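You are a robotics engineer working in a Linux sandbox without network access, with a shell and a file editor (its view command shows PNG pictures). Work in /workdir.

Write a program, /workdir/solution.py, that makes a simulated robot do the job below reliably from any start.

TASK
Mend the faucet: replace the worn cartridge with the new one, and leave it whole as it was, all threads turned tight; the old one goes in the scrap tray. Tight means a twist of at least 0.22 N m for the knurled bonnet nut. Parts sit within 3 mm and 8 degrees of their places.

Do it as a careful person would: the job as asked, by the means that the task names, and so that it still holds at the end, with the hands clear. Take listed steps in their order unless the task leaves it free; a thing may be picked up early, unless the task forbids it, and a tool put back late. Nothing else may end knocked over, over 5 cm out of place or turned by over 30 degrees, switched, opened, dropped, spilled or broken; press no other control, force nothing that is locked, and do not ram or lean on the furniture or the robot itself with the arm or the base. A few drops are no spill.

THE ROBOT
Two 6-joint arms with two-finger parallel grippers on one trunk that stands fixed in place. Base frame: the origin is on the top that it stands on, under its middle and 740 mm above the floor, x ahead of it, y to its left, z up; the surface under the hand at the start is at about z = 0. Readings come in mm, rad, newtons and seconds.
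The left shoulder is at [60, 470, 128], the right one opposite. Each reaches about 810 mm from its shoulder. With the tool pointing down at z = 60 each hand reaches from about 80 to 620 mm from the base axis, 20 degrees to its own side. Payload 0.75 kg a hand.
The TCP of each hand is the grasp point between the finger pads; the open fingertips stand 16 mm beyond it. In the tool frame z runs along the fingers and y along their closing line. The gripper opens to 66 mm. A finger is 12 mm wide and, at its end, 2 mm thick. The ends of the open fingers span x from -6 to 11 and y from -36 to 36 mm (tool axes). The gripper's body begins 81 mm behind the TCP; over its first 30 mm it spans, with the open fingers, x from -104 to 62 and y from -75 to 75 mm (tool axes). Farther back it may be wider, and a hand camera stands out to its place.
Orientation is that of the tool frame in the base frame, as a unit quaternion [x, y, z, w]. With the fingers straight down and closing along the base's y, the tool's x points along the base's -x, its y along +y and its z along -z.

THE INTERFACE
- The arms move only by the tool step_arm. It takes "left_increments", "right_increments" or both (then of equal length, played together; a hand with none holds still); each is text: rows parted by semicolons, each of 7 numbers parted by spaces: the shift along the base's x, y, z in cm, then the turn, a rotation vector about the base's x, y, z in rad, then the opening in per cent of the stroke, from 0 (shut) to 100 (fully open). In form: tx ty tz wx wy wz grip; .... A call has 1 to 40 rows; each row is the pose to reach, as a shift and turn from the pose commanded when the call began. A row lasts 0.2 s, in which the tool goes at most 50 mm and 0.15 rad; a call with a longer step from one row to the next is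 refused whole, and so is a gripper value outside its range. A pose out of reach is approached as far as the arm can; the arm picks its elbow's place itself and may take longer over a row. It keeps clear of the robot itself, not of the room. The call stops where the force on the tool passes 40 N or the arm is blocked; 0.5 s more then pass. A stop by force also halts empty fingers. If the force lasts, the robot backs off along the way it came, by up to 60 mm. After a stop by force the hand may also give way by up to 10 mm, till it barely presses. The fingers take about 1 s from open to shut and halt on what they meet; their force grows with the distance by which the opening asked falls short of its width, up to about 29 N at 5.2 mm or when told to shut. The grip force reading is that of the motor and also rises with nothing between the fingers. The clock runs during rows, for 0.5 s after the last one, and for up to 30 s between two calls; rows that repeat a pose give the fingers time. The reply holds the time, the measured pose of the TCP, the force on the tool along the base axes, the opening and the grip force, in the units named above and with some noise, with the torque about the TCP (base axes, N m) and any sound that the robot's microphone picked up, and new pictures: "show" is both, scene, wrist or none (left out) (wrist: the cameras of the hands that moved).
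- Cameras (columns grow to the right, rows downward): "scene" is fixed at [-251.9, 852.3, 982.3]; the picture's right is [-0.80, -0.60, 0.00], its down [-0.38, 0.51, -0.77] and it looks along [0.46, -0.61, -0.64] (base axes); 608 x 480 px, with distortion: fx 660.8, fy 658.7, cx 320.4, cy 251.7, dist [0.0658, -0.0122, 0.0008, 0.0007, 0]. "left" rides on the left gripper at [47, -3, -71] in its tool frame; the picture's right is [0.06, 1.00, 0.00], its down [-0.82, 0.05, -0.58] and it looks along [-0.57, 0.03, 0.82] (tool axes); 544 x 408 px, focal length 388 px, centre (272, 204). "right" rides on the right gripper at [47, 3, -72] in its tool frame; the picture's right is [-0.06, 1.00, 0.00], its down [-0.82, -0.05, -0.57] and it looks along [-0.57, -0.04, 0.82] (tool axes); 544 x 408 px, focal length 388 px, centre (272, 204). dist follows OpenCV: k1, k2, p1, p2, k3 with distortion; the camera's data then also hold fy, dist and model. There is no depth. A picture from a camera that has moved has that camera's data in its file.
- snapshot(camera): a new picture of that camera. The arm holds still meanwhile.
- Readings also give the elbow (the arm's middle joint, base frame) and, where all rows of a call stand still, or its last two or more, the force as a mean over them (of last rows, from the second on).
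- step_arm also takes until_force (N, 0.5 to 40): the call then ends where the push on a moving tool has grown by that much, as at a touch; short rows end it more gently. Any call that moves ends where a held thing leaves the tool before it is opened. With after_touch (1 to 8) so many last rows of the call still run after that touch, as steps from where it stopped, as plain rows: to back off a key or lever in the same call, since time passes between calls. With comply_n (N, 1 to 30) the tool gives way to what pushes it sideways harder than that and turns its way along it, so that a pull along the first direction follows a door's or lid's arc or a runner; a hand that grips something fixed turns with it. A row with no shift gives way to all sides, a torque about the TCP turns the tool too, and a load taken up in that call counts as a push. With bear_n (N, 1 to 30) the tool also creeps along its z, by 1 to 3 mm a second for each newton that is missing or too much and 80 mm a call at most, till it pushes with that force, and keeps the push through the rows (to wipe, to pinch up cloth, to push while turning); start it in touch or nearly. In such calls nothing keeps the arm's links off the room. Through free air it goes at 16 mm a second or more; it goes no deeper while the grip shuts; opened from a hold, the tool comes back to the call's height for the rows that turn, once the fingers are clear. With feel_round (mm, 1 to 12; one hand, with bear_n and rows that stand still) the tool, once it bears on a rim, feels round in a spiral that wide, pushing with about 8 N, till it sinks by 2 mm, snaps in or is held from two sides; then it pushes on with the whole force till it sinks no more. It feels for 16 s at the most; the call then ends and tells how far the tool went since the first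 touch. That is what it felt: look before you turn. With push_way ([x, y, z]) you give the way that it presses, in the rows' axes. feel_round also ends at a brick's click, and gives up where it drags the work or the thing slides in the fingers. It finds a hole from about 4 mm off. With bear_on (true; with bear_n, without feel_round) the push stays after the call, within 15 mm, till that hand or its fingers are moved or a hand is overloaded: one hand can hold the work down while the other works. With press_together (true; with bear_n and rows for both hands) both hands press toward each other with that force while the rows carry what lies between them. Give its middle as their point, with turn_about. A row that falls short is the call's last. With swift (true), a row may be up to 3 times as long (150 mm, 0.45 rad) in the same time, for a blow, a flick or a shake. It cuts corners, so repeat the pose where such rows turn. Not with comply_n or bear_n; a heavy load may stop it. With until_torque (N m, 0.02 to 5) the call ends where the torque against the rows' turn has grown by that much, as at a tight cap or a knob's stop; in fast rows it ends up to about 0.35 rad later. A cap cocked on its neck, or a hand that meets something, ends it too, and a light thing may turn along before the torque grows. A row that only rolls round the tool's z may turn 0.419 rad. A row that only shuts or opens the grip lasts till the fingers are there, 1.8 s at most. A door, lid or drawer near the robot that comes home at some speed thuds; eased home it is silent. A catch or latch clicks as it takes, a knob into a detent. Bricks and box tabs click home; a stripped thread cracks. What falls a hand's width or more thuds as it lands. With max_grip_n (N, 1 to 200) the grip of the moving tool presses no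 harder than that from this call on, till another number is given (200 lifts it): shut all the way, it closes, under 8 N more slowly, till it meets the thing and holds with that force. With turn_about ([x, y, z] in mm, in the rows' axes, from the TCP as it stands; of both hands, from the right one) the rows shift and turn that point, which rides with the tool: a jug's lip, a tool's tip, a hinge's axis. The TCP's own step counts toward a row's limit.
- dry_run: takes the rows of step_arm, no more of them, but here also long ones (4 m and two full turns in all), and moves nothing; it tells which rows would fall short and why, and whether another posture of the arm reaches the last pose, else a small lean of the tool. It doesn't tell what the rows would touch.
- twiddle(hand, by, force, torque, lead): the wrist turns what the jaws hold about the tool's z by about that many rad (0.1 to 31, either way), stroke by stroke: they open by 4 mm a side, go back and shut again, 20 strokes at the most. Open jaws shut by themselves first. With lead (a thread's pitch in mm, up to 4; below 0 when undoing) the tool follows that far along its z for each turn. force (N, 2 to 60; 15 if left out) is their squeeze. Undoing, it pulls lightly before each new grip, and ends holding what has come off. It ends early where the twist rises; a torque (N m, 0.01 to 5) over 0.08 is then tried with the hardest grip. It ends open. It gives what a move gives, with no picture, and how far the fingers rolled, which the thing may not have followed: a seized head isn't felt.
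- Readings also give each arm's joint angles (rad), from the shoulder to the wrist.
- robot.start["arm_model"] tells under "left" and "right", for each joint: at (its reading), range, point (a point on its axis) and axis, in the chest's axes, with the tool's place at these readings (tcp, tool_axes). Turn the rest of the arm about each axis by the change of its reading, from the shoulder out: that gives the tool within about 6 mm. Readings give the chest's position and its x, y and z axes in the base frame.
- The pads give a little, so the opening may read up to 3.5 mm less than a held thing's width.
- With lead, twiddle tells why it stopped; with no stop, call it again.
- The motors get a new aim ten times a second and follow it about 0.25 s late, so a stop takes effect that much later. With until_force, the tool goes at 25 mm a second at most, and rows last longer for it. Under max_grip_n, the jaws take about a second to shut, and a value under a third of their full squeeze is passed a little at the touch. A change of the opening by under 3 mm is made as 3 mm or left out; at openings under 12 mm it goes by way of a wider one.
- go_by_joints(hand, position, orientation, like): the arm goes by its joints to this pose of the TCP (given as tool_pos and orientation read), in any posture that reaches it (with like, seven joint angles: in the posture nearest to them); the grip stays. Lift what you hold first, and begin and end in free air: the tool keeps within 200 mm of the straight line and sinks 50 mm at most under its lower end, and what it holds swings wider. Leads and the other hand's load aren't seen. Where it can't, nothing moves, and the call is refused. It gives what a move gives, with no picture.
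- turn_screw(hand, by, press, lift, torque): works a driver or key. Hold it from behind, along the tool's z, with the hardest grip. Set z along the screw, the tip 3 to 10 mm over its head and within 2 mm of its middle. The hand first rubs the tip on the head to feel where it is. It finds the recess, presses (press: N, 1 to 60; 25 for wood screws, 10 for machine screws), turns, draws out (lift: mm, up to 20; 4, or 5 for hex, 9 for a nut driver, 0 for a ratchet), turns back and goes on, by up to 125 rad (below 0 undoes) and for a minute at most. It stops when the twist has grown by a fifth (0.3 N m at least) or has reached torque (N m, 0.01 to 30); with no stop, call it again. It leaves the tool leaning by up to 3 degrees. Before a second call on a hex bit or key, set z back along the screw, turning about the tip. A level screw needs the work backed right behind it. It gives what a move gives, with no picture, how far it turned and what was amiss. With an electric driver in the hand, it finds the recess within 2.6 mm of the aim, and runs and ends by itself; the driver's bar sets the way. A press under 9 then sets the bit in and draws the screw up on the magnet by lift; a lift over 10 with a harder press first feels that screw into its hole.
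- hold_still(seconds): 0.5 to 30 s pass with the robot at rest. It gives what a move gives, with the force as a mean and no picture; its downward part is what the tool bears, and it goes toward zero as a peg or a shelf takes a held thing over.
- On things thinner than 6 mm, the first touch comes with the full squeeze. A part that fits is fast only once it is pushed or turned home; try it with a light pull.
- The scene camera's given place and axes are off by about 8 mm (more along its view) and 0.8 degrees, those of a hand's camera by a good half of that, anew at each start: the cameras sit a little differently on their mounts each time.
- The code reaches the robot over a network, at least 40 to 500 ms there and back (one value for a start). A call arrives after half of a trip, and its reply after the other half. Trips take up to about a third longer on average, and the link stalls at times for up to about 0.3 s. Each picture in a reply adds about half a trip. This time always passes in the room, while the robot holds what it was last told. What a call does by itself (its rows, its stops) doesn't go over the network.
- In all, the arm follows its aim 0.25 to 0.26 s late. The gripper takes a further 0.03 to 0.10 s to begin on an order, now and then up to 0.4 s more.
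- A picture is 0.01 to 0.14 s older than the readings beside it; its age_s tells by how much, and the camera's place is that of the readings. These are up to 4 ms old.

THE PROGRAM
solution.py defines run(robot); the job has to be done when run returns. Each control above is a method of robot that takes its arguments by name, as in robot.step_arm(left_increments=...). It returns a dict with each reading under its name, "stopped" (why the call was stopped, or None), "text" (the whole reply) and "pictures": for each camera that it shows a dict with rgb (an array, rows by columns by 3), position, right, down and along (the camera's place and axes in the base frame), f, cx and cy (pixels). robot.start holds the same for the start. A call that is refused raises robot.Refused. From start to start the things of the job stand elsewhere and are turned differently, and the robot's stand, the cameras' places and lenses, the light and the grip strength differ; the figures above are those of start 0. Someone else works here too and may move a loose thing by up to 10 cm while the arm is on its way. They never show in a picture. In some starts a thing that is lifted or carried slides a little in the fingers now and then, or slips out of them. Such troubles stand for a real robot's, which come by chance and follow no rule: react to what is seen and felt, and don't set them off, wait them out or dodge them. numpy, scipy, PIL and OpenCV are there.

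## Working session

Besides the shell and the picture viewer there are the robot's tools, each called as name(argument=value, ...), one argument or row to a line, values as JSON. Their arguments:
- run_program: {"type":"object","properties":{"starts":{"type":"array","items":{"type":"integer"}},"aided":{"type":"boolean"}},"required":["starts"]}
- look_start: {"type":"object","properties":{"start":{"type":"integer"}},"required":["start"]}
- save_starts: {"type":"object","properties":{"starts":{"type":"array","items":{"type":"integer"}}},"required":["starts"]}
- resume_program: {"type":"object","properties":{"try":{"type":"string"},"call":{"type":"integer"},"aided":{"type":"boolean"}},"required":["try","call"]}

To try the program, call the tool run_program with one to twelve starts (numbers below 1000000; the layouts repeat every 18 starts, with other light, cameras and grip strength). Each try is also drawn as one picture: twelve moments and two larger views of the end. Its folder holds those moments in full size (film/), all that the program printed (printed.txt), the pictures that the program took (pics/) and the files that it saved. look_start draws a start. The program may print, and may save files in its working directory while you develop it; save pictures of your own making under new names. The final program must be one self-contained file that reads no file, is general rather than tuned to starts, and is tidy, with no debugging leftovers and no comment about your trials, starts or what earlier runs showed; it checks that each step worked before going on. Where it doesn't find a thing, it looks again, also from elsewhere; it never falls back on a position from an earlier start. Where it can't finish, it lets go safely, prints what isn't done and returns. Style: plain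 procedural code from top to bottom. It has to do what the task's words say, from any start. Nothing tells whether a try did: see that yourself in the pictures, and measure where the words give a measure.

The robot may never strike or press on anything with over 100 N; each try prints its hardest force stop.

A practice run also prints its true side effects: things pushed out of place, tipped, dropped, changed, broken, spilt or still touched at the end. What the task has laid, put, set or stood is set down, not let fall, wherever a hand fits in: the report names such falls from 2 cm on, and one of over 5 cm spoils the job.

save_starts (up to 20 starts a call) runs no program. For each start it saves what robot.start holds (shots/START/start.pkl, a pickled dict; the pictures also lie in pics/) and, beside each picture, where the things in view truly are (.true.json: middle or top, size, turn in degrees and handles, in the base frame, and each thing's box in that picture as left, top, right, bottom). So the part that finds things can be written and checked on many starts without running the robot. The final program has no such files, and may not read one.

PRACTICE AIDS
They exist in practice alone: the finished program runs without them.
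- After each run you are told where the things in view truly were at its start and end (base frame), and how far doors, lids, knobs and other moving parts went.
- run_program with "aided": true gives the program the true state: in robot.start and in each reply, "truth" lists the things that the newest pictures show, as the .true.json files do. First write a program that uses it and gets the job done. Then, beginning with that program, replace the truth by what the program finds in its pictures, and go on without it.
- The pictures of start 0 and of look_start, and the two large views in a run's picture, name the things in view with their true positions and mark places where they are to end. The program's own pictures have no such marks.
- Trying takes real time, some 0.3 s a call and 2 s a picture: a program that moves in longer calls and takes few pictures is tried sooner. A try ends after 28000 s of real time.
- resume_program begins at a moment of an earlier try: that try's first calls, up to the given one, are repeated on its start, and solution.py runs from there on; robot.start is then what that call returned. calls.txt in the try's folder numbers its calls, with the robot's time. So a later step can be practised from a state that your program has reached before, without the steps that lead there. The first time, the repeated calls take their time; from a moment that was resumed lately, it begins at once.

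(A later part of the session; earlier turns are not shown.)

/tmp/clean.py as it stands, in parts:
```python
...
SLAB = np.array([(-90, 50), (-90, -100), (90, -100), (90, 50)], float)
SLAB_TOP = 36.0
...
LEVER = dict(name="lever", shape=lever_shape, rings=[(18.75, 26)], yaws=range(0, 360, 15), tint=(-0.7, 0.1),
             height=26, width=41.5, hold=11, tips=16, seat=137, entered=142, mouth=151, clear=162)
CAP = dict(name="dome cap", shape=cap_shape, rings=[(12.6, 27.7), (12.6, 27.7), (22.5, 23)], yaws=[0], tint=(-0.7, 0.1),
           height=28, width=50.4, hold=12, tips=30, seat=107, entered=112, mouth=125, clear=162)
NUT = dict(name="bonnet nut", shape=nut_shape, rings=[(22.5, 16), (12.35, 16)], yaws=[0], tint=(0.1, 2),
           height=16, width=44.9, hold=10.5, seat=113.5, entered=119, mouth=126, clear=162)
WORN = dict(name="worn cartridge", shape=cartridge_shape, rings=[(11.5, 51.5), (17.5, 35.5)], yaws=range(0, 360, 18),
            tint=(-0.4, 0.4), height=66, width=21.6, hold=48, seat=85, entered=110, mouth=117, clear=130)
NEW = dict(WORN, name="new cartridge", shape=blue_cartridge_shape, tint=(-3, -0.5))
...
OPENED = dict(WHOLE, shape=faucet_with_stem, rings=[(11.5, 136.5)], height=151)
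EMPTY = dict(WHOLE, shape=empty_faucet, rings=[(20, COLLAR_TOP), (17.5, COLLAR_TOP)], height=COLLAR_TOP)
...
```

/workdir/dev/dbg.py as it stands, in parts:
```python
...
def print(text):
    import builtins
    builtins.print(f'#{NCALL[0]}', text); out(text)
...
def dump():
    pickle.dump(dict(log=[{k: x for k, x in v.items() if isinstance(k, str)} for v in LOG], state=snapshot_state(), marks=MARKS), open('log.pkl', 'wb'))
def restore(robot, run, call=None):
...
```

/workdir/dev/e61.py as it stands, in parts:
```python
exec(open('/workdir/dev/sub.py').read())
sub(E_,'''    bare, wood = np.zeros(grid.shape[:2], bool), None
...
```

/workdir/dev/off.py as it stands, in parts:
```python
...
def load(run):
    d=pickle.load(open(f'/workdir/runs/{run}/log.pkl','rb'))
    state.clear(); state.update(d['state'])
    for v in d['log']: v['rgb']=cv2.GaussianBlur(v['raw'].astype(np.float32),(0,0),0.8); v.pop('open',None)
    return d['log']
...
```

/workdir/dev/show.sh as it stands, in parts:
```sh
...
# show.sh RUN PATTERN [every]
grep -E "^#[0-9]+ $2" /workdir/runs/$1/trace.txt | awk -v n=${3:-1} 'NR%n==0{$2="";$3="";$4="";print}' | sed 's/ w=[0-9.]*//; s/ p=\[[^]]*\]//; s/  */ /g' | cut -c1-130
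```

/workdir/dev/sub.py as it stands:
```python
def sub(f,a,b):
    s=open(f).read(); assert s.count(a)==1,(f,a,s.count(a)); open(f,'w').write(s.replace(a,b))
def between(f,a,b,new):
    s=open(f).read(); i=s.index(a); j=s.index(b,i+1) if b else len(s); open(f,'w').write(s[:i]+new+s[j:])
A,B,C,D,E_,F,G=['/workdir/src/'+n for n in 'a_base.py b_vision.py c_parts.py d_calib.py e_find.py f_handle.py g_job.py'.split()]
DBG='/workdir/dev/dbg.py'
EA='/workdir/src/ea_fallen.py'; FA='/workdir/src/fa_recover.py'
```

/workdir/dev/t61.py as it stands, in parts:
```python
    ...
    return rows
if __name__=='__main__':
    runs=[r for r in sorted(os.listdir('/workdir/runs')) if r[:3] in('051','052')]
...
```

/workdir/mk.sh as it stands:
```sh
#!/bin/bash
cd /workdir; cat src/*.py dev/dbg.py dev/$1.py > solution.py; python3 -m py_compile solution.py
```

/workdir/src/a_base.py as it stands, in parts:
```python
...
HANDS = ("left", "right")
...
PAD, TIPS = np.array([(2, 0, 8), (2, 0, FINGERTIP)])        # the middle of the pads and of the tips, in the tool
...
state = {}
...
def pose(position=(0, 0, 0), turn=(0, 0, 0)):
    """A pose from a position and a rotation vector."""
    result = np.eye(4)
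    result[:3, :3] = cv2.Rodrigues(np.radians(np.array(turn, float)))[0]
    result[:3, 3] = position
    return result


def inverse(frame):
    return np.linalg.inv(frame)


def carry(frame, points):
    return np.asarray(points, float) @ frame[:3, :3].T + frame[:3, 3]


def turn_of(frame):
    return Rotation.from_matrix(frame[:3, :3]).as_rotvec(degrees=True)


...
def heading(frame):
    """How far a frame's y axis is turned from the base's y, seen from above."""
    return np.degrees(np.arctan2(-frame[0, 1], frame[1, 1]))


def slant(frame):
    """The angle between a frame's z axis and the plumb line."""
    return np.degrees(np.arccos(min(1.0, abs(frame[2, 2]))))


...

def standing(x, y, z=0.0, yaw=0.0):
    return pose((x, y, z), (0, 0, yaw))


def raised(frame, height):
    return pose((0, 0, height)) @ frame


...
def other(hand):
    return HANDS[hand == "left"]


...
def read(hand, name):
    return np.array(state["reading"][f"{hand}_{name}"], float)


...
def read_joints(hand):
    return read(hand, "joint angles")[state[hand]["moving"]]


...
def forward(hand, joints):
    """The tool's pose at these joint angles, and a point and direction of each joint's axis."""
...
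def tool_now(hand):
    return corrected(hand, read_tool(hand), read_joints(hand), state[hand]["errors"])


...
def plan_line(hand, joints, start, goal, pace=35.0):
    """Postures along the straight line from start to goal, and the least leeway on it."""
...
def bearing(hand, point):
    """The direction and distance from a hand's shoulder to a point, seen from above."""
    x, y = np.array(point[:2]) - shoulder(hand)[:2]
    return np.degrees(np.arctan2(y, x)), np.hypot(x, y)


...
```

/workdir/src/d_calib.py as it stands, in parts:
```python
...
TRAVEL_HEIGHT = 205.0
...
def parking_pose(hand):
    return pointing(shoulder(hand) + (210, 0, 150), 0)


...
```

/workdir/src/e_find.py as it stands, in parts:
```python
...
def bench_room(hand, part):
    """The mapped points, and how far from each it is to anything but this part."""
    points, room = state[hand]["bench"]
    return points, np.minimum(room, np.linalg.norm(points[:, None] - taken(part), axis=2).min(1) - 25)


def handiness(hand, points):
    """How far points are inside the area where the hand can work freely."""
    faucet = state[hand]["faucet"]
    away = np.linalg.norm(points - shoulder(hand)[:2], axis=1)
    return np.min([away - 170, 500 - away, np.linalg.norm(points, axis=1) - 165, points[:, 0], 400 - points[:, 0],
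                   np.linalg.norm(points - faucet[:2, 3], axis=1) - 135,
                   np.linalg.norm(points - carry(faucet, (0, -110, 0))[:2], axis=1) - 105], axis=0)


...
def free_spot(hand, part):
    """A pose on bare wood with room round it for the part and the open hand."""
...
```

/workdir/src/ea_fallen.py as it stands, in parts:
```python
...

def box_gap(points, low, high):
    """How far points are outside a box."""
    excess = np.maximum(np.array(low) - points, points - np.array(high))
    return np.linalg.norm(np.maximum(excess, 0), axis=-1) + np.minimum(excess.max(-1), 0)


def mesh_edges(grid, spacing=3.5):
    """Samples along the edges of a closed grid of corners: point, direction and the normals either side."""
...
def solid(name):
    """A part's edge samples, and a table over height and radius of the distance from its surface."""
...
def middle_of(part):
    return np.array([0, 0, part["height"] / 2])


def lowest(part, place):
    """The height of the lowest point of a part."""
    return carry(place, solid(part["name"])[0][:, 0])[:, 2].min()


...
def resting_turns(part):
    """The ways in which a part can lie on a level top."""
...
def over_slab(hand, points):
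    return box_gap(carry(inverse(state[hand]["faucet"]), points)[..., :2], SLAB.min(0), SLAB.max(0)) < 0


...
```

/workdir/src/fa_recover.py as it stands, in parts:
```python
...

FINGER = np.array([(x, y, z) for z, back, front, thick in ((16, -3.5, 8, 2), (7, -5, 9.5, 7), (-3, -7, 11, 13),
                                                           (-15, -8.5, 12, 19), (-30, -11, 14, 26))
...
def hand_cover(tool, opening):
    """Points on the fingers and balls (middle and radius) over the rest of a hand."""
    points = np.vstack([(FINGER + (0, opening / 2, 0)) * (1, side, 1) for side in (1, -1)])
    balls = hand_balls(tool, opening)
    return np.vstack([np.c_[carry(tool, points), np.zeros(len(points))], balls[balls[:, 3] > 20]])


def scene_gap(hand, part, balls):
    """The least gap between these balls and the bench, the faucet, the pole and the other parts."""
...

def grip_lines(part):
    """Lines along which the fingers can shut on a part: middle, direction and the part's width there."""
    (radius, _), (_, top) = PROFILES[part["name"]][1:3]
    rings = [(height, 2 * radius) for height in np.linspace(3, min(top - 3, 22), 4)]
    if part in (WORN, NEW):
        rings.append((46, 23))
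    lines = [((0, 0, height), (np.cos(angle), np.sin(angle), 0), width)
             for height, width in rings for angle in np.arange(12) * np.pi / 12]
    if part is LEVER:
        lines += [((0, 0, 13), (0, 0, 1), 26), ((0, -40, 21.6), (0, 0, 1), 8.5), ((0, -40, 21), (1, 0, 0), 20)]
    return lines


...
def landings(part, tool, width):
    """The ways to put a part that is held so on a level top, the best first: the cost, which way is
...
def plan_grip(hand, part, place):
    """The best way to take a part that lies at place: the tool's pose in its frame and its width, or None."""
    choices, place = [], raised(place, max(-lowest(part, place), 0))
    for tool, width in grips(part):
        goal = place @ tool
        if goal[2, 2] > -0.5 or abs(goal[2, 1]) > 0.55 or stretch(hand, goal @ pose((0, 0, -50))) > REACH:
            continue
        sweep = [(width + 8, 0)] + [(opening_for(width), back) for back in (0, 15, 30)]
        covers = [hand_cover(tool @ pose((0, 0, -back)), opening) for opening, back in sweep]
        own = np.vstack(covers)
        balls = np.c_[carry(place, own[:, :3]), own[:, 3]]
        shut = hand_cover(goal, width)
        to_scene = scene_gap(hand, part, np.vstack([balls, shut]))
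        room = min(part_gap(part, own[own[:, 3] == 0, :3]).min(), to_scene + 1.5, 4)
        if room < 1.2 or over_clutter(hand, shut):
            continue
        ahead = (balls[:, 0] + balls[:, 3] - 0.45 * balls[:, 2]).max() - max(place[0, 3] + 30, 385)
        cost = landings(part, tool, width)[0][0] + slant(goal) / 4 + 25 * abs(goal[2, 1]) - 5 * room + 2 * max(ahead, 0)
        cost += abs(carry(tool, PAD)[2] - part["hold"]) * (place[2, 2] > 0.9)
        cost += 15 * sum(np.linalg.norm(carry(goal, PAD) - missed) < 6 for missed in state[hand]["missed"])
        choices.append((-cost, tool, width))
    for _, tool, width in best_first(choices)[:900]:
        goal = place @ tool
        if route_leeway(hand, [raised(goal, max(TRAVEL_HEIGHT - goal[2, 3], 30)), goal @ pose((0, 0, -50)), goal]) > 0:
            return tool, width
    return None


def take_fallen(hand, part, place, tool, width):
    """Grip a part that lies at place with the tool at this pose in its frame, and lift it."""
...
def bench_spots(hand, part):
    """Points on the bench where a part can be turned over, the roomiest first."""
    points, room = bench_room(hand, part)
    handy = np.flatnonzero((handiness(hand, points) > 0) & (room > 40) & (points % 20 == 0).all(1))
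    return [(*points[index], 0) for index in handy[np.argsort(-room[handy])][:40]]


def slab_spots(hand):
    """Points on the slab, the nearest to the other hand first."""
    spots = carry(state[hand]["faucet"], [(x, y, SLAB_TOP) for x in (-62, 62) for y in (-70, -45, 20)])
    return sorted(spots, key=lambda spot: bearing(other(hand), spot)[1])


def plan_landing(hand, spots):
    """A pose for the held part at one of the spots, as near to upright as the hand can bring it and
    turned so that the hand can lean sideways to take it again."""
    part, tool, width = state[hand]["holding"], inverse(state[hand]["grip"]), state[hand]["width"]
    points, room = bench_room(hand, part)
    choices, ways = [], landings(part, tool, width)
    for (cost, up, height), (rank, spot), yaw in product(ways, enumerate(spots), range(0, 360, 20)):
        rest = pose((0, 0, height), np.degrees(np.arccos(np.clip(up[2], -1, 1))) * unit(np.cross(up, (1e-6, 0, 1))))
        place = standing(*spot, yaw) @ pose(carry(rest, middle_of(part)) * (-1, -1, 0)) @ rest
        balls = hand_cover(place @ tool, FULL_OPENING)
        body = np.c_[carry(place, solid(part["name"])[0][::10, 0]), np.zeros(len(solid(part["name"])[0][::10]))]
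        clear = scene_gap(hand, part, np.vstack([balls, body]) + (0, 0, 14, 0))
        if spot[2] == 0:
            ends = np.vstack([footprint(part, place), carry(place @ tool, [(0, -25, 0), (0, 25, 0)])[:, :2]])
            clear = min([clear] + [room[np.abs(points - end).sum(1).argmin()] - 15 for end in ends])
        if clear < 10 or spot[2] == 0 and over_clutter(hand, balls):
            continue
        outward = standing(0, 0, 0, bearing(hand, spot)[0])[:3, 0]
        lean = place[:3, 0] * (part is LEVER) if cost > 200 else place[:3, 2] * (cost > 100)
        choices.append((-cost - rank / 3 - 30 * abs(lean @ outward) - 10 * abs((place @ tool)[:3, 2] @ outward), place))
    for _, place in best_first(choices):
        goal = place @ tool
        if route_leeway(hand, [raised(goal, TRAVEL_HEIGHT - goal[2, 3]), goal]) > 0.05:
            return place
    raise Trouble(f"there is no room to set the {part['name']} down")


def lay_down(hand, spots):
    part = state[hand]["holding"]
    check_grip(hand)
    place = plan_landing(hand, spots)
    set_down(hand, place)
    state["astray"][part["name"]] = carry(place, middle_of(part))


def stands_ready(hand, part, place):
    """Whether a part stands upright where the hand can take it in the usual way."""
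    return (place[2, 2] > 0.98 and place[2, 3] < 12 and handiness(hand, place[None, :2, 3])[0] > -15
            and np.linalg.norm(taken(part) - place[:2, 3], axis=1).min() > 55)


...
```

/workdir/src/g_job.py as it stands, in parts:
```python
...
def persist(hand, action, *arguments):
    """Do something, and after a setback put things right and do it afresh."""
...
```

View /workdir/pics/v.png

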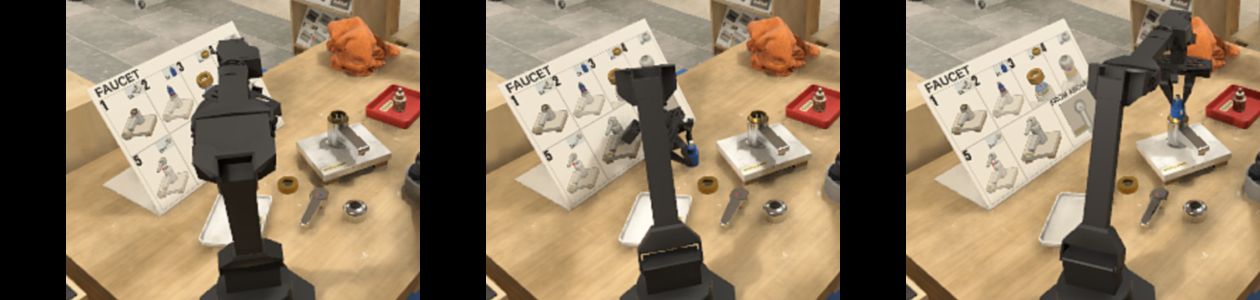

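```bash
cd /workdir; python3 - <<'E'
import json,glob
seen={}
for f in sorted(glob.glob('shots/*/pics/*scene*.true.json'))+sorted(glob.glob('shots/*/*scene*.true.json')):
    d=json.load(open(f)); d=d if isinstance(d,list) else d.get('things',d)
    for t in d:
        if 'leaflet' in t.get('name',''):
            s=int(f.split('/')[1])%18
            seen.setdefault(s,{k:t[k] for k in t if k in('centre','size','yaw')})
for s in sorted(seen): print(s,seen[s])
E
./mk.sh full
```

```text
0 {'centre': [614.0, 259.0, 133.0], 'size': [420.0, 193.0, 265.0], 'yaw': -91.0}
1 {'centre': [587.0, 289.0, 133.0], 'size': [420.0, 193.0, 265.0], 'yaw': -88.0}
2 {'centre': [561.0, 293.0, 133.0], 'size': [420.0, 193.0, 265.0], 'yaw': -91.0}
3 {'centre': [599.0, 319.0, 133.0], 'size': [420.0, 193.0, 265.0], 'yaw': -90.0}
4 {'centre': [593.0, 187.0, 133.0], 'size': [420.0, 193.0, 265.0], 'yaw': -98.0}
5 {'centre': [565.0, 139.0, 133.0], 'size': [420.0, 193.0, 265.0], 'yaw': -93.0}
6 {'centre': [625.0, 266.0, 133.0], 'size': [420.0, 193.0, 265.0], 'yaw': -90.0}
7 {'centre': [578.0, 193.0, 133.0], 'size': [420.0, 193.0, 265.0], 'yaw': -104.0}
8 {'centre': [594.0, 232.0, 133.0], 'size': [420.0, 193.0, 265.0], 'yaw': -92.0}
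9 {'centre': [517.0, 246.0, 133.0], 'size': [420.0, 193.0, 265.0], 'yaw': -92.0}
10 {'centre': [535.0, 339.0, 133.0], 'size': [420.0, 193.0, 265.0], 'yaw': -90.0}
11 {'centre': [482.0, 181.0, 133.0], 'size': [420.0, 193.0, 265.0], 'yaw': -92.0}
12 {'centre': [509.0, 223.0, 133.0], 'size': [420.0, 193.0, 265.0], 'yaw': -85.0}
13 {'centre': [558.0, 208.0, 133.0], 'size': [420.0, 193.0, 265.0], 'yaw': -83.0}
14 {'centre': [519.0, 259.0, 133.0], 'size': [420.0, 193.0, 265.0], 'yaw': -91.0}
15 {'centre': [524.0, 181.0, 133.0], 'size': [420.0, 193.0, 265.0], 'yaw': -86.0}
16 {'centre': [613.0, 205.0, 133.0], 'size': [420.0, 193.0, 265.0], 'yaw': -87.0}
17 {'centre': [599.0, 190.0, 133.0], 'size': [420.0, 193.0, 265.0], 'yaw': -92.0}
```

run_program(
  starts=[3000,3010],
  aided=true,
)

```text
start 3000: the program ran to its end; ended at 938 s after 584 calls; force stops 0; side effects: none; picture: runs/054_start3000/film.png
truly, at the start (base frame, mm): faucet middle [207.0, 32.0, 59.0], turned -113.0 degrees; new cartridge middle [288.0, 355.0, 37.0], turned 48.0 degrees; chrome dome cap middle [239.0, 18.0, 121.0], turned -113.0 degrees; chrome lever handle middle [205.0, 33.0, 150.0], turned -113.0 degrees; scrap tray top [234.0, -245.0, 4.0], turned -85.0 degrees; faucet leaflet middle [509.0, 223.0, 133.0], turned -85.0 degrees; scrap tray middle [234.0, -245.0, 15.0], turned -85.0 degrees; white parts tray middle [257.0, 336.0, 8.0], turned -58.0 degrees
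truly, at the end (base frame, mm): faucet middle [208.0, 33.0, 59.0], turned -113.0 degrees; chrome dome cap middle [240.0, 19.0, 121.0], turned -113.0 degrees; chrome lever handle middle [206.0, 36.0, 150.0], turned -115.0 degrees; worn cartridge middle [231.0, -245.0, 37.0], turned -131.0 degrees; scrap tray top [234.0, -245.0, 4.0], turned -85.0 degrees; white parts tray middle [256.0, 336.0, 8.0], turned -58.0 degrees; orange crew t-shirt middle [507.0, -418.0, 44.0], its own corners (two of the hem, then the upper outer ends) [[413.0, -425.0, 3.0], [517.0, -399.0, 2.0], [426.0, -546.0, 12.0], [438.0, -358.0, 1.0]], the middle of its top edge [617.0, -449.0, 5.0], 12% lying open; scrap tray middle [234.0, -245.0, 15.0], turned -85.0 degrees; faucet leaflet middle [509.0, 223.0, 133.0], turned -85.0 degrees
#285 Setback: the new cartridge slipped out of the left hand.
#584 undone -9 snapped True

start 3010: the program ran to its end; ended at 904 s after 612 calls; force stops 0; side effects: none; picture: runs/054_start3010/film.png
truly, at the start (base frame, mm): faucet middle [277.0, 62.0, 59.0], turned -56.0 degrees; new cartridge middle [330.0, 356.0, 37.0], turned -140.0 degrees; chrome dome cap middle [306.0, 81.0, 121.0], turned -56.0 degrees; chrome lever handle middle [274.0, 60.0, 150.0], turned -56.0 degrees; scrap tray top [332.0, -322.0, 4.0], turned -101.0 degrees; white parts tray middle [311.0, 322.0, 8.0], turned -114.0 degrees; faucet leaflet middle [593.0, 187.0, 133.0], turned -98.0 degrees; scrap tray middle [332.0, -322.0, 15.0], turned -101.0 degrees
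truly, at the end (base frame, mm): faucet middle [277.0, 58.0, 59.0], turned -58.0 degrees; chrome dome cap middle [307.0, 77.0, 121.0], turned -60.0 degrees; chrome lever handle middle [275.0, 58.0, 150.0], turned -60.0 degrees; worn cartridge middle [334.0, -321.0, 37.0], turned -96.0 degrees; scrap tray top [332.0, -322.0, 4.0], turned -101.0 degrees; white parts tray middle [311.0, 322.0, 8.0], turned -114.0 degrees; scrap tray middle [332.0, -322.0, 15.0], turned -101.0 degrees; orange crew t-shirt middle [557.0, -418.0, 44.0], its own corners (two of the hem, then the upper outer ends) [[463.0, -425.0, 3.0], [567.0, -399.0, 2.0], [476.0, -546.0, 12.0], [488.0, -358.0, 1.0]], the middle of its top edge [667.0, -449.0, 5.0], 12% lying open
#198 Setback: something is in the way of the bonnet nut.
#612 undone -3 snapped True
```

```bash
cd /workdir; grep '^\*\*' runs/054_start3010/trace.txt | sed -n '/put_aside bonnet/,/== call .* scrap/p' | cut -c1-190; grep -n '^#\(18[0-9]\|19[0-9]\) \|look 3[0-2] ' runs/054_start3010/trace.txt | awk '{$3="";$4="";print}' | sed 's/ w=[0-9.]*//; s/ T=\[[^]]*\]//; s/  */ /g' | cut -c1-170
```

```text
** == call 131 put_aside bonnet nut
**   locate #135 OPENED [306.7  86.4   0.4] yaw -55.6 moved [0.  0.  0.4] tilt 0 looks 1
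**   fit_upright #140 OPENED 0.77 moved [-2.1  0.4 -0.6]
**   turn_nut #149 288 T=-0.11 F=[ 2.3 -3.8  3.3]
**   turn_nut #155 576 T=-0.14 F=[ 3.9 -4.  -4.7]
**   turn_nut #164 865 T=-0.08 F=[ 2.1 -6.7  1.2]
**   turn_nut #171 1153 T=-0.07 F=[ 5.4 -6.7  1. ]
**   pull #176 True 5 steps Fz -4..-1 side 3
**   check_grip #182 0.99 [  3.    0.2 -17.4] yaw -85.0 lean [-1.1  1.4]
**   check_grip #198 1.00 [  3.1   0.2 -17.4] yaw -85.2 lean [-1.1  1.4]
** Setback: something is in the way of the bonnet nut.
**   check_grip #203 1.00 [  2.9   0.3 -17.3] yaw -85.1 lean [-0.8  1.3]
**   plan_landing #203 [ 20. 200.   0.] up 0 tilt 2
**   check_grip #207 1.00 [  2.9   0.3 -17.4] yaw -85.0 lean [-0.9  1.1]
**   set_down #220 [ 20. 200.   0.] yaw 140.0 4 steps Fz 1..11 side 2
**   exact_place #239 [ 20. 200.  18.] score 0.45 [ 20. 201.   9.] up 1 low 0 | knurled bonnet nut [21.0, 199.0, 8.0] yaw 156.0 tilt 0 z [0.0, 16.0]
** == call 239 scrap worn cartridge
184: look [277.0, 62.0, 59.0] yaw -56.0 tilt 0 z [0.0, 117.0]; new cartridge [330.0, 356.0, 37.0] yaw -140.0 tilt 0 z [4.0, 70.0]; knurled bonnet nut [306.0, 81.0, 117.0]
191: look [277.0, 62.0, 59.0] yaw -56.0 tilt 0 z [0.0, 117.0]; new cartridge [330.0, 356.0, 37.0] yaw -140.0 tilt 0 z [4.0, 70.0]; knurled bonnet nut [306.0, 81.0, 117.0]
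237:#180 move<travel<set_down<put p=[140.1 101.8 209.7] yaw=-77.0 z=[-1.5 2.7] u=[139.5 102.9 191.3] F=[1.7, -6.8, 1.4]
238:#181 move<travel<set_down<put p=[140.1 108.4 87.7] yaw=-77.9 z=[ 0.3 -1.6] u=[140.1 108.1 69.2] F=[0.4, 0.3, 2.3]
239:#182 look<look<check_grip<set p=[140. 108.5 87.5] yaw=-77.9 z=[ 0.3 -1.6] u=[140. 108.2 69. ] F=[0.4, -0.5, 1.1]
240: look [276.0, 63.0, 59.0] yaw -55.0 tilt 0 z [0.0, 117.0]; new cartridge [330.0, 356.0, 37.0] yaw -140.0 tilt 0 z [4.0, 70.0]; knurled bonnet nut [141.0, 103.0, 78.0]
242:#183 move<travel<hang_over<ho p=[139.3 108.5 57.7] yaw=-80.0 z=[1.1 1.2] u=[140.4 105.9 40.3] F=[1.2, -0.1, 0.6]
243:#184 move<hang_over<hover<set p=[139. 108.4 38.7] yaw=-79.3 z=[1.3 1.3] u=[140.2 105.9 21.3] F=[0.0, -0.3, 1.8]
244:#185 move<come_down<hover<set p=[136.1 105.3 27.5] yaw=-79.7 z=[1.1 1.1] u=[137.2 102.7 10.1] F=[0.3, -1.2, 3.7]
245:#186 nudge<settle<come_down<h p=[136.1 105.7 27.1] yaw=-80.1 z=[1.7 1.2] u=[137.4 103.1 9.7] F=[-1.1, -1.9, 1.0]
246:#187 settle<come_down<hover<s p=[135.9 106.4 27. ] yaw=-80.1 z=[1.7 1.3] u=[137.2 103.9 9.6] F=[-2.3, -1.6, 1.8]
247:#188 settle<come_down<hover<s p=[135.5 106.7 26.8] yaw=-79.5 z=[1.1 1.2] u=[136.6 104.2 9.4] F=[-3.3, -1.9, 2.5]
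248:#189 nudge<settle<come_down<h p=[135.5 106.8 26.8] yaw=-79.5 z=[1.1 1.2] u=[136.6 104.3 9.4] F=[-5.6, -3.1, 5.3]
249:#190 nudge<settle<come_down<h p=[135.6 107. 26.1] yaw=-80.0 z=[1.8 1.6] u=[136.9 104.6 8.7] F=[-5.5, 1.1, 1.0]
250:#191 settle<come_down<hover<s p=[135.6 106.9 26.1] yaw=-79.7 z=[1.7 1.5] u=[136.8 104.5 8.7] F=[-6.3, -2.2, 5.0]
251:#192 settle<come_down<hover<s p=[135.4 107. 26.2] yaw=-79.7 z=[1.4 1.4] u=[136.6 104.5 8.8] F=[-7.7, -2.8, 6.7]
252:#193 nudge<settle<come_down<h p=[135.4 107. 26.2] yaw=-79.7 z=[1.3 1.5] u=[136.6 104.5 8.8] F=[-9.2, -4.4, 5.2]
253:#194 nudge<settle<come_down<h p=[135.8 107.1 26.1] yaw=-79.6 z=[1.7 1.6] u=[137.1 104.7 8.7] F=[-9.6, -4.5, 1.0]
254:#195 nudge<settle<come_down<h p=[135.9 107.3 25.8] yaw=-79.9 z=[2.3 1.5] u=[137.3 104.9 8.4] F=[-10.5, -6.3, 4.9]
255:#196 creep<set_down<put_aside p=[136. 107.3 25.6] yaw=-79.9 z=[2.5 1.4] u=[137.5 104.8 8.2] F=[-11.2, -1.1, 9.7]
256:#197 creep<set_down<put_aside p=[136.1 107.5 25.6] yaw=-79.9 z=[2.4 1.3] u=[137.6 105. 8.3] F=[-13.3, -0.6, 13.8]
257:#198 look<look<check_grip<set p=[136.1 107.5 25.6] yaw=-79.9 z=[2.6 1.3] u=[137.6 105. 8.3] F=[-13.7, 0.1, 13.2]
261:#199 ease<take_away<clear_han p=[136.1 107.5 25.6] yaw=-79.9 z=[2.6 1.3] u=[137.6 104.9 8.2] F=[-13.6, 3.6, 13.0]
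```

```bash
cd /workdir; cat > dev/e62.py <<'E'
exec(open('/workdir/dev/sub.py').read())
sub(E_,'''                   np.linalg.norm(points - faucet[:2, 3], axis=1) - 135,
''','''                   np.linalg.norm(points - faucet[:2, 3], axis=1) - 135, slab_gap(hand, points) - 55,
''')
sub(E_,'''def handiness(hand, points):''','''def slab_gap(hand, points):
    """How far points are from the slab, seen from above."""
    faucet = state[hand]["faucet"]
    return box_gap((points[..., :2] - faucet[:2, 3]) @ faucet[:2, :2], SLAB.min(0), SLAB.max(0))


def handiness(hand, points):''')
sub(EA,'''    return box_gap(carry(inverse(state[hand]["faucet"]), points)[..., :2], SLAB.min(0), SLAB.max(0)) < 0
''','''    return slab_gap(hand, points) < 0
''')
box='''def box_gap(points, low, high):
    """How far points are outside a box."""
    excess = np.maximum(np.array(low) - points, points - np.array(high))
    return np.linalg.norm(np.maximum(excess, 0), axis=-1) + np.minimum(excess.max(-1), 0)


'''
sub(EA,box,'')
sub(A,'''def standing(x, y''',box+'''def standing(x, y''')
sub(FA,'''def grip_lines(part):''','''def overhang(balls, edge=0.0):
    """How far these balls jut out over the back of the bench, where things may stand leaning."""
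    return max((balls[:, 0] + balls[:, 3] - 0.45 * balls[:, 2]).max() - max(edge, WORK_DEPTH), 0)


def grip_lines(part):''')
sub(FA,'''FINGER = np.array(''','''WORK_DEPTH = 385.0      # how far ahead the bench is kept free for the work
FINGER = np.array(''')
sub(FA,'''        ahead = (balls[:, 0] + balls[:, 3] - 0.45 * balls[:, 2]).max() - max(place[0, 3] + 30, 385)
        cost = landings(part, tool, width)[0][0] + slant(goal) / 4 + 25 * abs(goal[2, 1]) - 5 * room + 2 * max(ahead, 0)
        cost += abs(carry(tool, PAD)[2] - part["hold"]) * (place[2, 2] > 0.9)
''','''        cost = landings(part, tool, width)[0][0] + slant(goal) / 4 + 25 * abs(goal[2, 1]) - 5 * room
        cost += 4 * overhang(balls, place[0, 3] + 30) + abs(carry(tool, PAD)[2] - part["hold"]) * (place[2, 2] > 0.9)
''')
sub(FA,'''    return [(*points[index], 0) for index in handy[np.argsort(-room[handy])][:40]]
''','''    merit = room - np.maximum(points[:, 0] - 240, 0) / 2
    return [(*points[index], 0) for index in handy[np.argsort(-merit[handy])][:40]]
''')
sub(FA,'''the roomiest first."""''','''the roomiest and nearest first."""''')
sub(FA,'''        choices.append((-cost - rank / 3 - 30 * abs(lean @ outward) - 10 * abs((place @ tool)[:3, 2] @ outward), place))
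''','''        awkward = 30 * abs(lean @ outward) + 10 * abs((place @ tool)[:3, 2] @ outward) + 8 * overhang(balls)
        choices.append((-cost - rank / 3 - awkward, place))
''')
E
python3 dev/e62.py
cat > dev/t66.py <<'E'
exec(open('/workdir/dev/off.py').read())
import os
for run in sorted(os.listdir('/workdir/runs')):
    if run[:3] not in ('051','052','054'): continue
    d=pickle.load(open(f'/workdir/runs/{run}/log.pkl','rb')); state.clear(); state.update(d['marks'][min(d['marks'])])
    h=state['nearer']; state['places']={}; o=[]
    easy_heading=lambda hand,p: bearing(hand,p)[0]+state['dy']
    res=[]
    for dy in (-90,0,90,180):
        state['dy']=dy; state['places']={}
        try:
            for p in (LEVER,CAP,NUT): state['places'][p['name']]=free_spot(h,p)
            pts,room=bench_room(h,NEW)
            res.append((int((np.minimum(room-50,handiness(h,pts))>0).sum()),len(bench_spots(h,NEW)),int(max(v[0,3] for v in state['places'].values()))))
        except Trouble as e: res.append(str(e))
    print(run[9:],int(run[9:])%18,h[0],res)
E
python3 dev/t66.py; cat dev/rec4.py dev/rec5.py
```

```text
2000 2 r [(414, 29, 195), (473, 33, 160), (235, 20, 160), (270, 21, 160)]
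2001 3 l [(268, 26, 160), (222, 21, 160), (348, 30, 160), (494, 33, 160)]
2002 4 l [(231, 18, 160), (169, 17, 160), (172, 14, 160), (222, 19, 160)]
2003 5 l [(523, 40, 220), (213, 28, 210), (591, 40, 210), (431, 40, 160)]
2004 6 r [(549, 40, 190), (275, 24, 160), (665, 40, 215), (496, 40, 215)]
2005 7 r [(416, 35, 160), (539, 35, 160), (212, 19, 160), (147, 14, 230)]
2006 8 l [(55, 5, 240), (46, 5, 240), (140, 11, 240), (111, 8, 160)]
2007 9 l [(414, 34, 200), (219, 20, 250), (468, 39, 160), (413, 32, 160)]
2008 10 l [(588, 39, 225), (611, 40, 225), (712, 40, 160), (626, 40, 160)]
2009 11 l [(21, 3, 160), (34, 4, 160), (72, 7, 160), (72, 7, 160)]
2010 12 l [(488, 40, 160), (515, 40, 165), (475, 40, 160), (475, 40, 160)]
2011 13 l [(735, 40, 220), (498, 39, 210), (676, 40, 210), (663, 40, 195)]
2012 14 l [(193, 24, 285), (179, 23, 285), (352, 36, 160), (317, 33, 160)]
2013 15 r [(186, 14, 160), (154, 12, 160), (154, 12, 160), (129, 10, 160)]
2014 16 r [(191, 23, 170), (526, 40, 210), (537, 40, 205), (443, 37, 220)]
2015 17 r [(103, 7, 160), (431, 28, 160), (205, 14, 160), (104, 7, 160)]
2016 0 r [(613, 40, 215), (548, 40, 160), (597, 40, 160), (359, 31, 160)]
2017 1 l [(579, 40, 160), (239, 22, 230), (459, 32, 230), (219, 21, 160)]
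2019 3 l [(330, 30, 160), (295, 26, 160), (417, 33, 160), (535, 37, 160)]
2024 8 l [(60, 4, 240), (43, 4, 240), (217, 14, 240), (115, 9, 160)]
2032 16 r [(423, 31, 200), (536, 39, 160), (223, 22, 160), (346, 30, 160)]
2033 17 r [(106, 7, 160), (425, 28, 160), (201, 14, 160), (100, 6, 160)]
2034 0 r [(635, 40, 215), (527, 40, 160), (613, 40, 175), (363, 32, 175)]
2052 0 r [(610, 40, 215), (564, 40, 160), (620, 40, 175), (384, 31, 175)]
3000 12 l [(590, 40, 215), (188, 25, 295), (461, 40, 160), (408, 37, 160)]
3010 4 l [(388, 27, 200), (197, 17, 175), (434, 30, 175), (241, 19, 160)]
def run(robot):
    restore(robot, '047_start1013', 219); NCALL[0] = 285
    state['places']['worn cartridge'] = standing(334.4, 40.2, 122.6, -24); state['astray']['worn cartridge'] = np.array([334.4, 40.2, 122.6]); state['stage'] = EMPTY
    state['left']['parked'] = True; state['right']['parked'] = False
    try:
        do_step(*STEPS[3][1:]); park('right')
    finally: dump()
_lf = locate_faucet
def locate_faucet(hand, yaw, tilt):
    return pose((1.6, 2.2, 0)) @ _lf(hand, yaw, tilt)
def run(robot):
    go_on(robot, '047_start1008', 480, 6)
```

```bash
cd /workdir; cat > dev/mc.py <<'E'
# Monte Carlo of the recovery planner alone
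exec(open('/workdir/dev/off.py').read())
import os,time,collections
from multiprocessing import Pool
NAMED={'lever':LEVER,'dome cap':CAP,'bonnet nut':NUT,'worn cartridge':WORN,'new cartridge':NEW}
def put(hand,joints):
    j=np.zeros(7); j[state[hand]['moving']]=joints; T=forward(hand,joints)[0]
    state['reading'].update({f'{hand}_joint angles':j,f'{hand}_tool_pos':T[:3,3],f'{hand}_orientation':Rotation.from_matrix(T[:3,:3]).as_quat()})
def go(hand,*goals):
    for g in goals: put(hand,plan_line(hand,read_joints(hand),tool_now(hand),g)[0][-1])
def settle_part(part,place):
    up=place[2,:3]; a=np.degrees(np.arccos(np.clip(up[2],-1,1)))
    m=carry(place,middle_of(part)); base=SLAB_TOP*(lowest(part,place)>30)
    if a<45: T=standing(0,0,0,heading(place))
    elif a>135: T=standing(0,0,0,heading(place))@pose(turn=(0,180,0))
    else:
        T=min([t for t in resting_turns(part) if abs(t[2,2])<.5],key=lambda t:np.linalg.norm(turn_of(t@inverse(place))) if part is LEVER else np.linalg.norm(t[:3,2]-place[:3,2]))
    T=T@pose(-middle_of(part)); return pose((m[0],m[1],base-lowest(part,T)))@T
def one(a):
    run,name,seed=a; rng=np.random.default_rng(seed); part=NAMED[name]
    d=pickle.load(open(f'/workdir/runs/{run}/log.pkl','rb')); ks=sorted(d['marks']); state.clear()
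    state.update(d['marks'][ks[4]]); state['reading']={}; state['stage']=EMPTY if part in (WORN,NEW) else OPENED
    for h in HANDS:
        state[h]['holding']=None; state[h]['missed']=[]
        if 'bench' not in state[h]: state[h]['bench']=d['state'][h].get('bench')
        put(h,state[h]['at']); go(h,parking_pose(h))
    hand={'worn cartridge':'right','new cartridge':'left'}.get(name,state['nearer'])
    if any(state[h]['bench'] is None for h in HANDS): return None
    gone={'lever':('dome cap','bonnet nut'),'dome cap':('bonnet nut',)}.get(name,())
    home=state['places'].get(name,standing(330,330))[:2,3]
    for g in gone+(name,): state['places'].pop(g,None)
    F=state[hand]['faucet']
    for _ in range(300):
        t=rng.uniform(0,1); xy=F[:2,3]*(1-t)+home*t+rng.normal(0,35,2)
        ts=resting_turns(part); kind=rng.choice(KINDS[name]); ts=[t for t in ts if round(t[2,2])==kind]
        T=standing(0,0,0,rng.uniform(0,360))@ts[rng.integers(len(ts))]@pose(-middle_of(part))
        z=SLAB_TOP*over_slab(hand,np.array([*xy,0.])); place=pose((*xy,z-lowest(part,T)))@T
        pts=carry(place,solid(name)[0][::5,0])
        if scene_gap(hand,part,np.c_[pts+(0,0,1.5),np.zeros(len(pts))])>0.5: break
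    first=(carry(place,middle_of(part)).round(),int(kind)); hist=[]; t0=time.time()
    for _ in range(6):
        for each in (hand,other(hand)):
            for h in HANDS: go(h,parking_pose(h))
            state['places'][name]=standing(*place[:2,3],max(place[2,3],0),heading(place))
            if each==hand and stands_ready(hand,part,place): return run,name,'ok',first,hist
            g=plan_grip(each,part,place)
            if g is None: continue
            goal=place@g[0]; go(each,raised(goal,max(TRAVEL_HEIGHT-goal[2,3],30)),goal,raised(goal,30))
            o1=overhang(hand_cover(goal,g[1]))
            state[each].update(holding=part,grip=inverse(g[0]),width=g[1])
            try: land=plan_landing(each,bench_spots(each,part) if each==hand else slab_spots(each))
            except Trouble: return run,name,'no room',first,hist+[each[0]]
            goal=land@g[0]; go(each,raised(goal,TRAVEL_HEIGHT-goal[2,3]),goal,raised(goal,TRAVEL_HEIGHT-goal[2,3])); state[each]['holding']=None
            place=settle_part(part,land); hist.append((each[0],int(np.degrees(np.arccos(np.clip(land[2,2],-1,1)))),int(o1),int(overhang(hand_cover(goal,66)))))
            break
        else: return run,name,'no grip',first,hist+[tuple(carry(place,middle_of(part)).round())]
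    return run,name,'loops',first,hist
KINDS={'lever':[1,-1,0],'dome cap':[1,-1,-1],'bonnet nut':[1,-1],'worn cartridge':[0],'new cartridge':[0]}
if __name__=='__main__':
    runs=sys.argv[1].split(','); runs=[r for r in sorted(os.listdir('/workdir/runs')) if any(r.startswith(p) for p in runs)]
    names=[n for n in NAMED if len(sys.argv)<4 or any(w in n for w in sys.argv[3].split(','))]
    jobs=[(r,n,1000*i+k) for i,r in enumerate(runs) for n in names for k in range(int(sys.argv[2]))]
    with Pool(2) as p: R=[r for r in p.map(one,jobs,1) if r]
    pickle.dump(R,open('/workdir/dev/mc.pkl','wb'))
    for n in names:
        for k in (1,0,-1):
            c=collections.Counter(r[2] for r in R if r[1]==n and r[3][1]==k)
            if c: print(n,k,dict(c),'moves',np.mean([len(r[4]) for r in R if r[1]==n and r[3][1]==k]).round(1))
    print('overhang',sorted([max(h[2:]) for r in R for h in r[4] if len(h)==4 and isinstance(h[0],str)])[-8:])
    for r in [r for r in R if r[2]!='ok'][:14]: print(r[0][9:],r[1],r[2],r[3],str(r[4]).replace('np.float64','')[:110])
E
ls runs/054_start3000; time timeout 550 python3 dev/mc.py 054 8
```

```text
calls.txt
film
film.png
log.pkl
pics
printed.txt
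solution.py
trace.txt
lever 1 {'ok': 4, 'no grip': 1} moves 0.6
lever 0 {'ok': 4} moves 1.0
lever -1 {'ok': 7} moves 2.0
dome cap 1 {'ok': 7} moves 0.6
dome cap -1 {'ok': 9} moves 2.1
bonnet nut 1 {'ok': 8} moves 0.6
bonnet nut -1 {'ok': 8} moves 2.1
worn cartridge 0 {'ok': 16} moves 1.0
new cartridge 0 {'ok': 15, 'no grip': 1} moves 1.0
overhang [0, 0, 0, 0, 0, 4, 27, 33]
3010 lever no grip (array([253., 103.,  49.]), 1) [((253.0), (103.0), (49.0))]
3010 new cartridge no grip (array([265., 113.,  54.]), 0) [((265.0), (113.0), (54.0))]
real	4m14.763s
user	8m22.137s
sys	0m0.824s
```

```bash
cd /workdir; cat > dev/e63.py <<'E'
exec(open('/workdir/dev/sub.py').read())
between(FA,'def bench_spots(','def slab_spots(','''def bench_spots(hand, part):
    """Points on the bench where a part can be turned over, the roomiest and handiest first."""
    points, room = bench_room(hand, part)
    inside = handiness(hand, points)
    merit = room + 2 * np.minimum(inside, 0) - np.maximum(points[:, 0] - 240, 0) / 2
    usable, spots = (inside > -10) & (room > 34), []
    while usable.any() and len(spots) < 30:
        best = points[np.where(usable, merit, -np.inf).argmax()]
        usable &= np.linalg.norm(points - best, axis=1) > 18
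        spots.append((*best, 0))
    return spots


''')
E
python3 dev/e63.py; python3 dev/t66.py | awk '$2==8||$2==11||$2==17'; grep '== call' runs/054_start3000/trace.txt
cat > dev/rec6.py <<'E'
def flip(hand, part):
    global releases
    good = releases
    def bad(name):
        lean, way = np.array(list(product((95, 100, 105, 110), range(0, 360, 10)))).T
        polar, way = np.radians([lean, way])
        return [(np.c_[np.sin(polar) * np.cos(way), np.sin(polar) * np.sin(way), np.cos(polar)], 110. - lean)]
    releases = bad
    place = state['places'][part['name']]
    grip = plan_grip(hand, part, place)
    take_fallen(hand, part, place, *grip)
    lay_down(hand, bench_spots(hand, part))
    releases = good
def run(robot):
    restore(robot, '054_start3000', CALL)
    hand = state['nearer']
    try:
        flip(hand, CAP)
        persist(hand, park, hand)
    finally: dump()
E
c=$(grep '== call .* put_aside bonnet' runs/054_start3000/trace.txt | awk '{print $4}'); sed -i "s/CALL)/$c)/" dev/rec6.py; ./mk.sh rec6; echo $c
```

```text
2006 8 l [(55, 26, 240), (46, 22, 240), (140, 30, 240), (111, 30, 160)]
2009 11 l [(21, 19, 160), (34, 22, 160), (72, 30, 160), (72, 30, 160)]
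2015 17 r [(103, 30, 160), (431, 30, 160), (205, 30, 160), (104, 30, 160)]
2024 8 l [(60, 30, 240), (43, 24, 240), (217, 30, 240), (115, 30, 160)]
2033 17 r [(106, 30, 160), (425, 30, 160), (201, 30, 160), (100, 30, 160)]
** == call 51 put_aside lever
** == call 94 put_aside dome cap
** == call 144 put_aside bonnet nut
** == call 206 scrap worn cartridge
** == call 263 fit_cartridge new cartridge
** == call 388 screw_on bonnet nut
** == call 471 press_on dome cap
** == call 531 press_on lever
144
```

resume_program(
  try="054_start3000",
  call=144,
  aided=true,
)

```text
start 3000: the program ran to its end; ended at 770 s after 263 calls; force stops 0; side effects: none; picture: runs/055_start3000/film.png
truly, at the start (base frame, mm): faucet middle [207.0, 32.0, 59.0], turned -113.0 degrees; new cartridge middle [288.0, 355.0, 37.0], turned 48.0 degrees; chrome dome cap middle [239.0, 18.0, 121.0], turned -113.0 degrees; chrome lever handle middle [205.0, 33.0, 150.0], turned -113.0 degrees; scrap tray top [234.0, -245.0, 4.0], turned -85.0 degrees; faucet leaflet middle [509.0, 223.0, 133.0], turned -85.0 degrees; scrap tray middle [234.0, -245.0, 15.0], turned -85.0 degrees; white parts tray middle [257.0, 336.0, 8.0], turned -58.0 degrees
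truly, at the end (base frame, mm): faucet middle [207.0, 32.0, 59.0], turned -113.0 degrees; new cartridge middle [288.0, 355.0, 37.0], turned 48.0 degrees; knurled bonnet nut middle [240.0, 18.0, 117.0], turned -113.0 degrees; chrome dome cap middle [33.0, 188.0, 14.0], turned -175.0 degrees; chrome lever handle middle [145.0, 261.0, 13.0], turned -157.0 degrees; worn cartridge middle [238.0, 19.0, 118.0], turned -113.0 degrees; scrap tray top [234.0, -245.0, 4.0], turned -85.0 degrees; white parts tray middle [257.0, 336.0, 8.0], turned -58.0 degrees; orange crew t-shirt middle [507.0, -418.0, 44.0], its own corners (two of the hem, then the upper outer ends) [[413.0, -425.0, 3.0], [517.0, -399.0, 2.0], [426.0, -546.0, 12.0], [438.0, -358.0, 1.0]], the middle of its top edge [617.0, -449.0, 5.0], 12% lying open; scrap tray middle [234.0, -245.0, 15.0], turned -85.0 degrees; faucet leaflet middle [509.0, 223.0, 133.0], turned -85.0 degrees
```

```bash
cd /workdir; grep '^\*\*' runs/055_start3000/trace.txt | cut -c1-190
```

```text
**   plan_grip #144 left at [ 0.  0. 10.] w 51 tilt 50 yline -0.00 x -0.77
**   take_fallen #164  l t=258.4 p=[ 88.4 174.6  40. ] yaw=-38.7 z=[ 34.1 -25.7] u=[ 91.6 172.7  23.2] F=[-0.8, -2.0, -3.8] T=[-0.02, 0.11, -0.06] w=50.2 
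**   check_grip #165 0.69 [ -9.8   0.  -14.1] yaw -89.0 lean [44.1  0.6]
**   plan_landing #165 [ 35. 172.  30.] up 95 tilt 45
**   check_grip #170 0.61 [ -7.9  -0.8 -26.2] yaw -89.6 lean [46.5  1.3]
**   set_down #183 [ 34.8 171.9  30.3] yaw -160.0 lean  6 steps Fz 2..4 side 2
**   exact_place #201 [ 30. 185.  18.] score 0.00 [ 20. 201.   1.] up 110 low -23 | 
**   exact_place #231 [ 26. 229.  14.] score 0.31 [ 25. 229.  17.] up 179 low 3 | 
**   plan_grip #231 left at [0. 0. 3.] w 51 tilt 60 yline -0.00 x -0.86
**       #239 move<come_down<take_fallen<recover<p left hand out of reach, approached as far as the arm can: ro..: the arm would meet the robot's body; short by 12.0 mm and 0.017 rad)
**   take_fallen #245  l t=439.6 p=[ 22.1 237.5  59.4] yaw=-56.0 z=[ 27.7 -40.8] u=[ 25.7 232.3  56.4] F=[1.3, -0.2, -4.1] T=[0.06, 0.11, -0.07] w=50.8 
**   check_grip #246 0.66 [ 0.5  0.2 -6.1] yaw 18.5 lean [-49.3  -1.9]
**   plan_landing #246 [ -4. 182.  26.] up 90 tilt 31
**   check_grip #250 0.79 [ 1.8  1.1 -9.1] yaw 16.8 lean [-49.5  -0.4]
**   set_down #263 [ -3.8 182.4  25.6] yaw 170.0 lea 4 steps Fz 2..9 side 2
**   exact_place #281 [ 10. 180.  18.] score 0.09 [ 42. 170.  30.] up 42 low 2 | chrome dome cap [51.0, 172.0, 14.0] yaw -72.0 tilt 180 z [0.0, 28.0]
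**   exact_place #310 [ 50. 168.  14.] score 0.30 [ 49. 169.  16.] up 180 low 3 | chrome dome cap [51.0, 172.0, 14.0] yaw -72.0 tilt 180 z [0.0, 28.0]
**   plan_grip #310 left at [0. 0. 3.] w 51 tilt 60 yline 0.00 x -0.86
**   take_fallen #322  l t=602.5 p=[ 43.8 175.6  58.7] yaw=-50.6 z=[ 31.2 -38. ] u=[ 47.2 171.5  56.9] F=[0.6, 0.4, -3.1] T=[0.02, 0.09, -0.04] w=50.2 
**   check_grip #323 0.66 [ 1.8  0.1 -4.7] yaw 17.3 lean [-48.7  -0.2]
**   plan_landing #323 [ 24. 178.  26.] up 90 tilt 32
**   check_grip #325 0.74 [ 3.5 -0.7 -7.4] yaw 17.4 lean [-48.7  -0.2]
**   set_down #339 [ 23.8 177.6  25.6] yaw -10.0 lean  5 steps Fz 2..13 side 2
**   exact_place #356 [ 10. 180.  18.] score 0.22 [  8. 179.  29.] up 90 low 3 | chrome dome cap [10.0, 182.0, 26.0] yaw -98.0 tilt 90 z [-7.0, 59.0]
**   plan_grip #356 left at [0. 0. 8.] w 51 tilt 30 yline 0.08 x 0.49
**   take_fallen #371  l t=693.0 p=[  9.5 184.9  56. ] yaw=170.7 z=[27.5 -7.5] u=[ 22.4 182.5  51.7] F=[-0.3, 1.7, -3.2] T=[-0.06, 0.06, -0.04] w=50.5 
**   check_grip #372 0.73 [ -8.9  -0.1 -12.2] yaw -172.2 lean [50.   0.3]
**   plan_landing #372 [ 32. 185.   4.] up 8 tilt 53
**   check_grip #374 0.56 [ -8.5  -0.4 -12.2] yaw -171.9 lean [49.4  0.4]
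**   set_down #387 [ 31.9 184.7   3.6] yaw -0.1 lea 4 steps Fz 2..12 side 3
**   exact_place #405 [ 30. 185.  18.] score 0.25 [ 31. 185.  16.] up 1 low 1 | chrome dome cap [33.0, 188.0, 14.0] yaw -175.0 tilt 0 z [0.0, 28.0]
```

```bash
cd /workdir; python3 - <<'E'
exec(open('/workdir/dev/sub.py').read())
sub(FA,'''np.maximum(points[:, 0] - 240, 0) / 2''','''np.maximum(np.abs(points[:, 0] - 160) - 80, 0) / 2''')
sub(FA,'''    for _ in range(6):
        for each in (hand, other(hand)):''','''    for _ in range(9):
        for each in (hand, other(hand)):''')
E
cat > dev/mc2.py <<'E'
# grips for parts lying on the slab near the body
src=open('/workdir/dev/mc.py').read(); exec(src[:src.index('def one(a)')])
def one(a):
    run,name,seed=a; rng=np.random.default_rng(seed); part=NAMED[name]
    d=pickle.load(open(f'/workdir/runs/{run}/log.pkl','rb')); ks=sorted(d['marks']); state.clear()
    state.update(d['marks'][ks[4]]); state['reading']={}; state['stage']=EMPTY if part in (WORN,NEW) else OPENED
    for h in HANDS:
        state[h]['holding']=None; state[h]['missed']=[]; put(h,state[h]['at']); go(h,parking_pose(h))
    state['places'].pop(name,None); hand='left'; F=state[hand]['faucet']
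    for _ in range(900):
        loc=np.array([rng.uniform(-80,80),rng.uniform(-90,45),0]); xy=carry(F,loc)[:2]
        ts=resting_turns(part); kind=rng.choice(KINDS[name]); ts=[t for t in ts if round(t[2,2])==kind]
        T=standing(0,0,0,rng.uniform(0,360))@ts[rng.integers(len(ts))]@pose(-middle_of(part))
        place=pose((*xy,SLAB_TOP-lowest(part,T)))@T
        pts=carry(place,solid(name)[0][::5,0])
        if scene_gap(hand,part,np.c_[pts+(0,0,1.5),np.zeros(len(pts))])>0.5: break
    got=''
    for each in HANDS:
        p=state[each]['faucet']@inverse(F)@place
        if plan_grip(each,part,p) is not None: got=each[0]; break
    rel=inverse(F)@place
    return name,got,loc[:2].round(),int(kind),(rel[:2,2] if kind==0 else rel[:2,1]).round(1),round(scene_gap(hand,part,np.c_[pts+(0,0,12),np.zeros(len(pts))]),1)
KINDS={'lever':[1,-1,0],'dome cap':[1,-1],'bonnet nut':[1,-1],'worn cartridge':[0]}
if __name__=='__main__':
    jobs=[(r,n,1000*i+k) for i,r in enumerate(['054_start3000','054_start3010']) for n in KINDS for k in range(int(sys.argv[1]))]
    with Pool(2) as p: R=p.map(one,jobs,1)
    for n in KINDS: print(n,collections.Counter(r[1] for r in R if r[0]==n))
    for r in R:
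        if not r[1]: print(*r)
E
time timeout 570 python3 dev/mc2.py 14
```

```text
lever Counter({'l': 24, 'r': 4})
dome cap Counter({'l': 24, 'r': 4})
bonnet nut Counter({'l': 24, 'r': 4})
worn cartridge Counter({'l': 26, 'r': 2})
real	1m57.833s
user	3m52.240s
sys	0m0.912s
```

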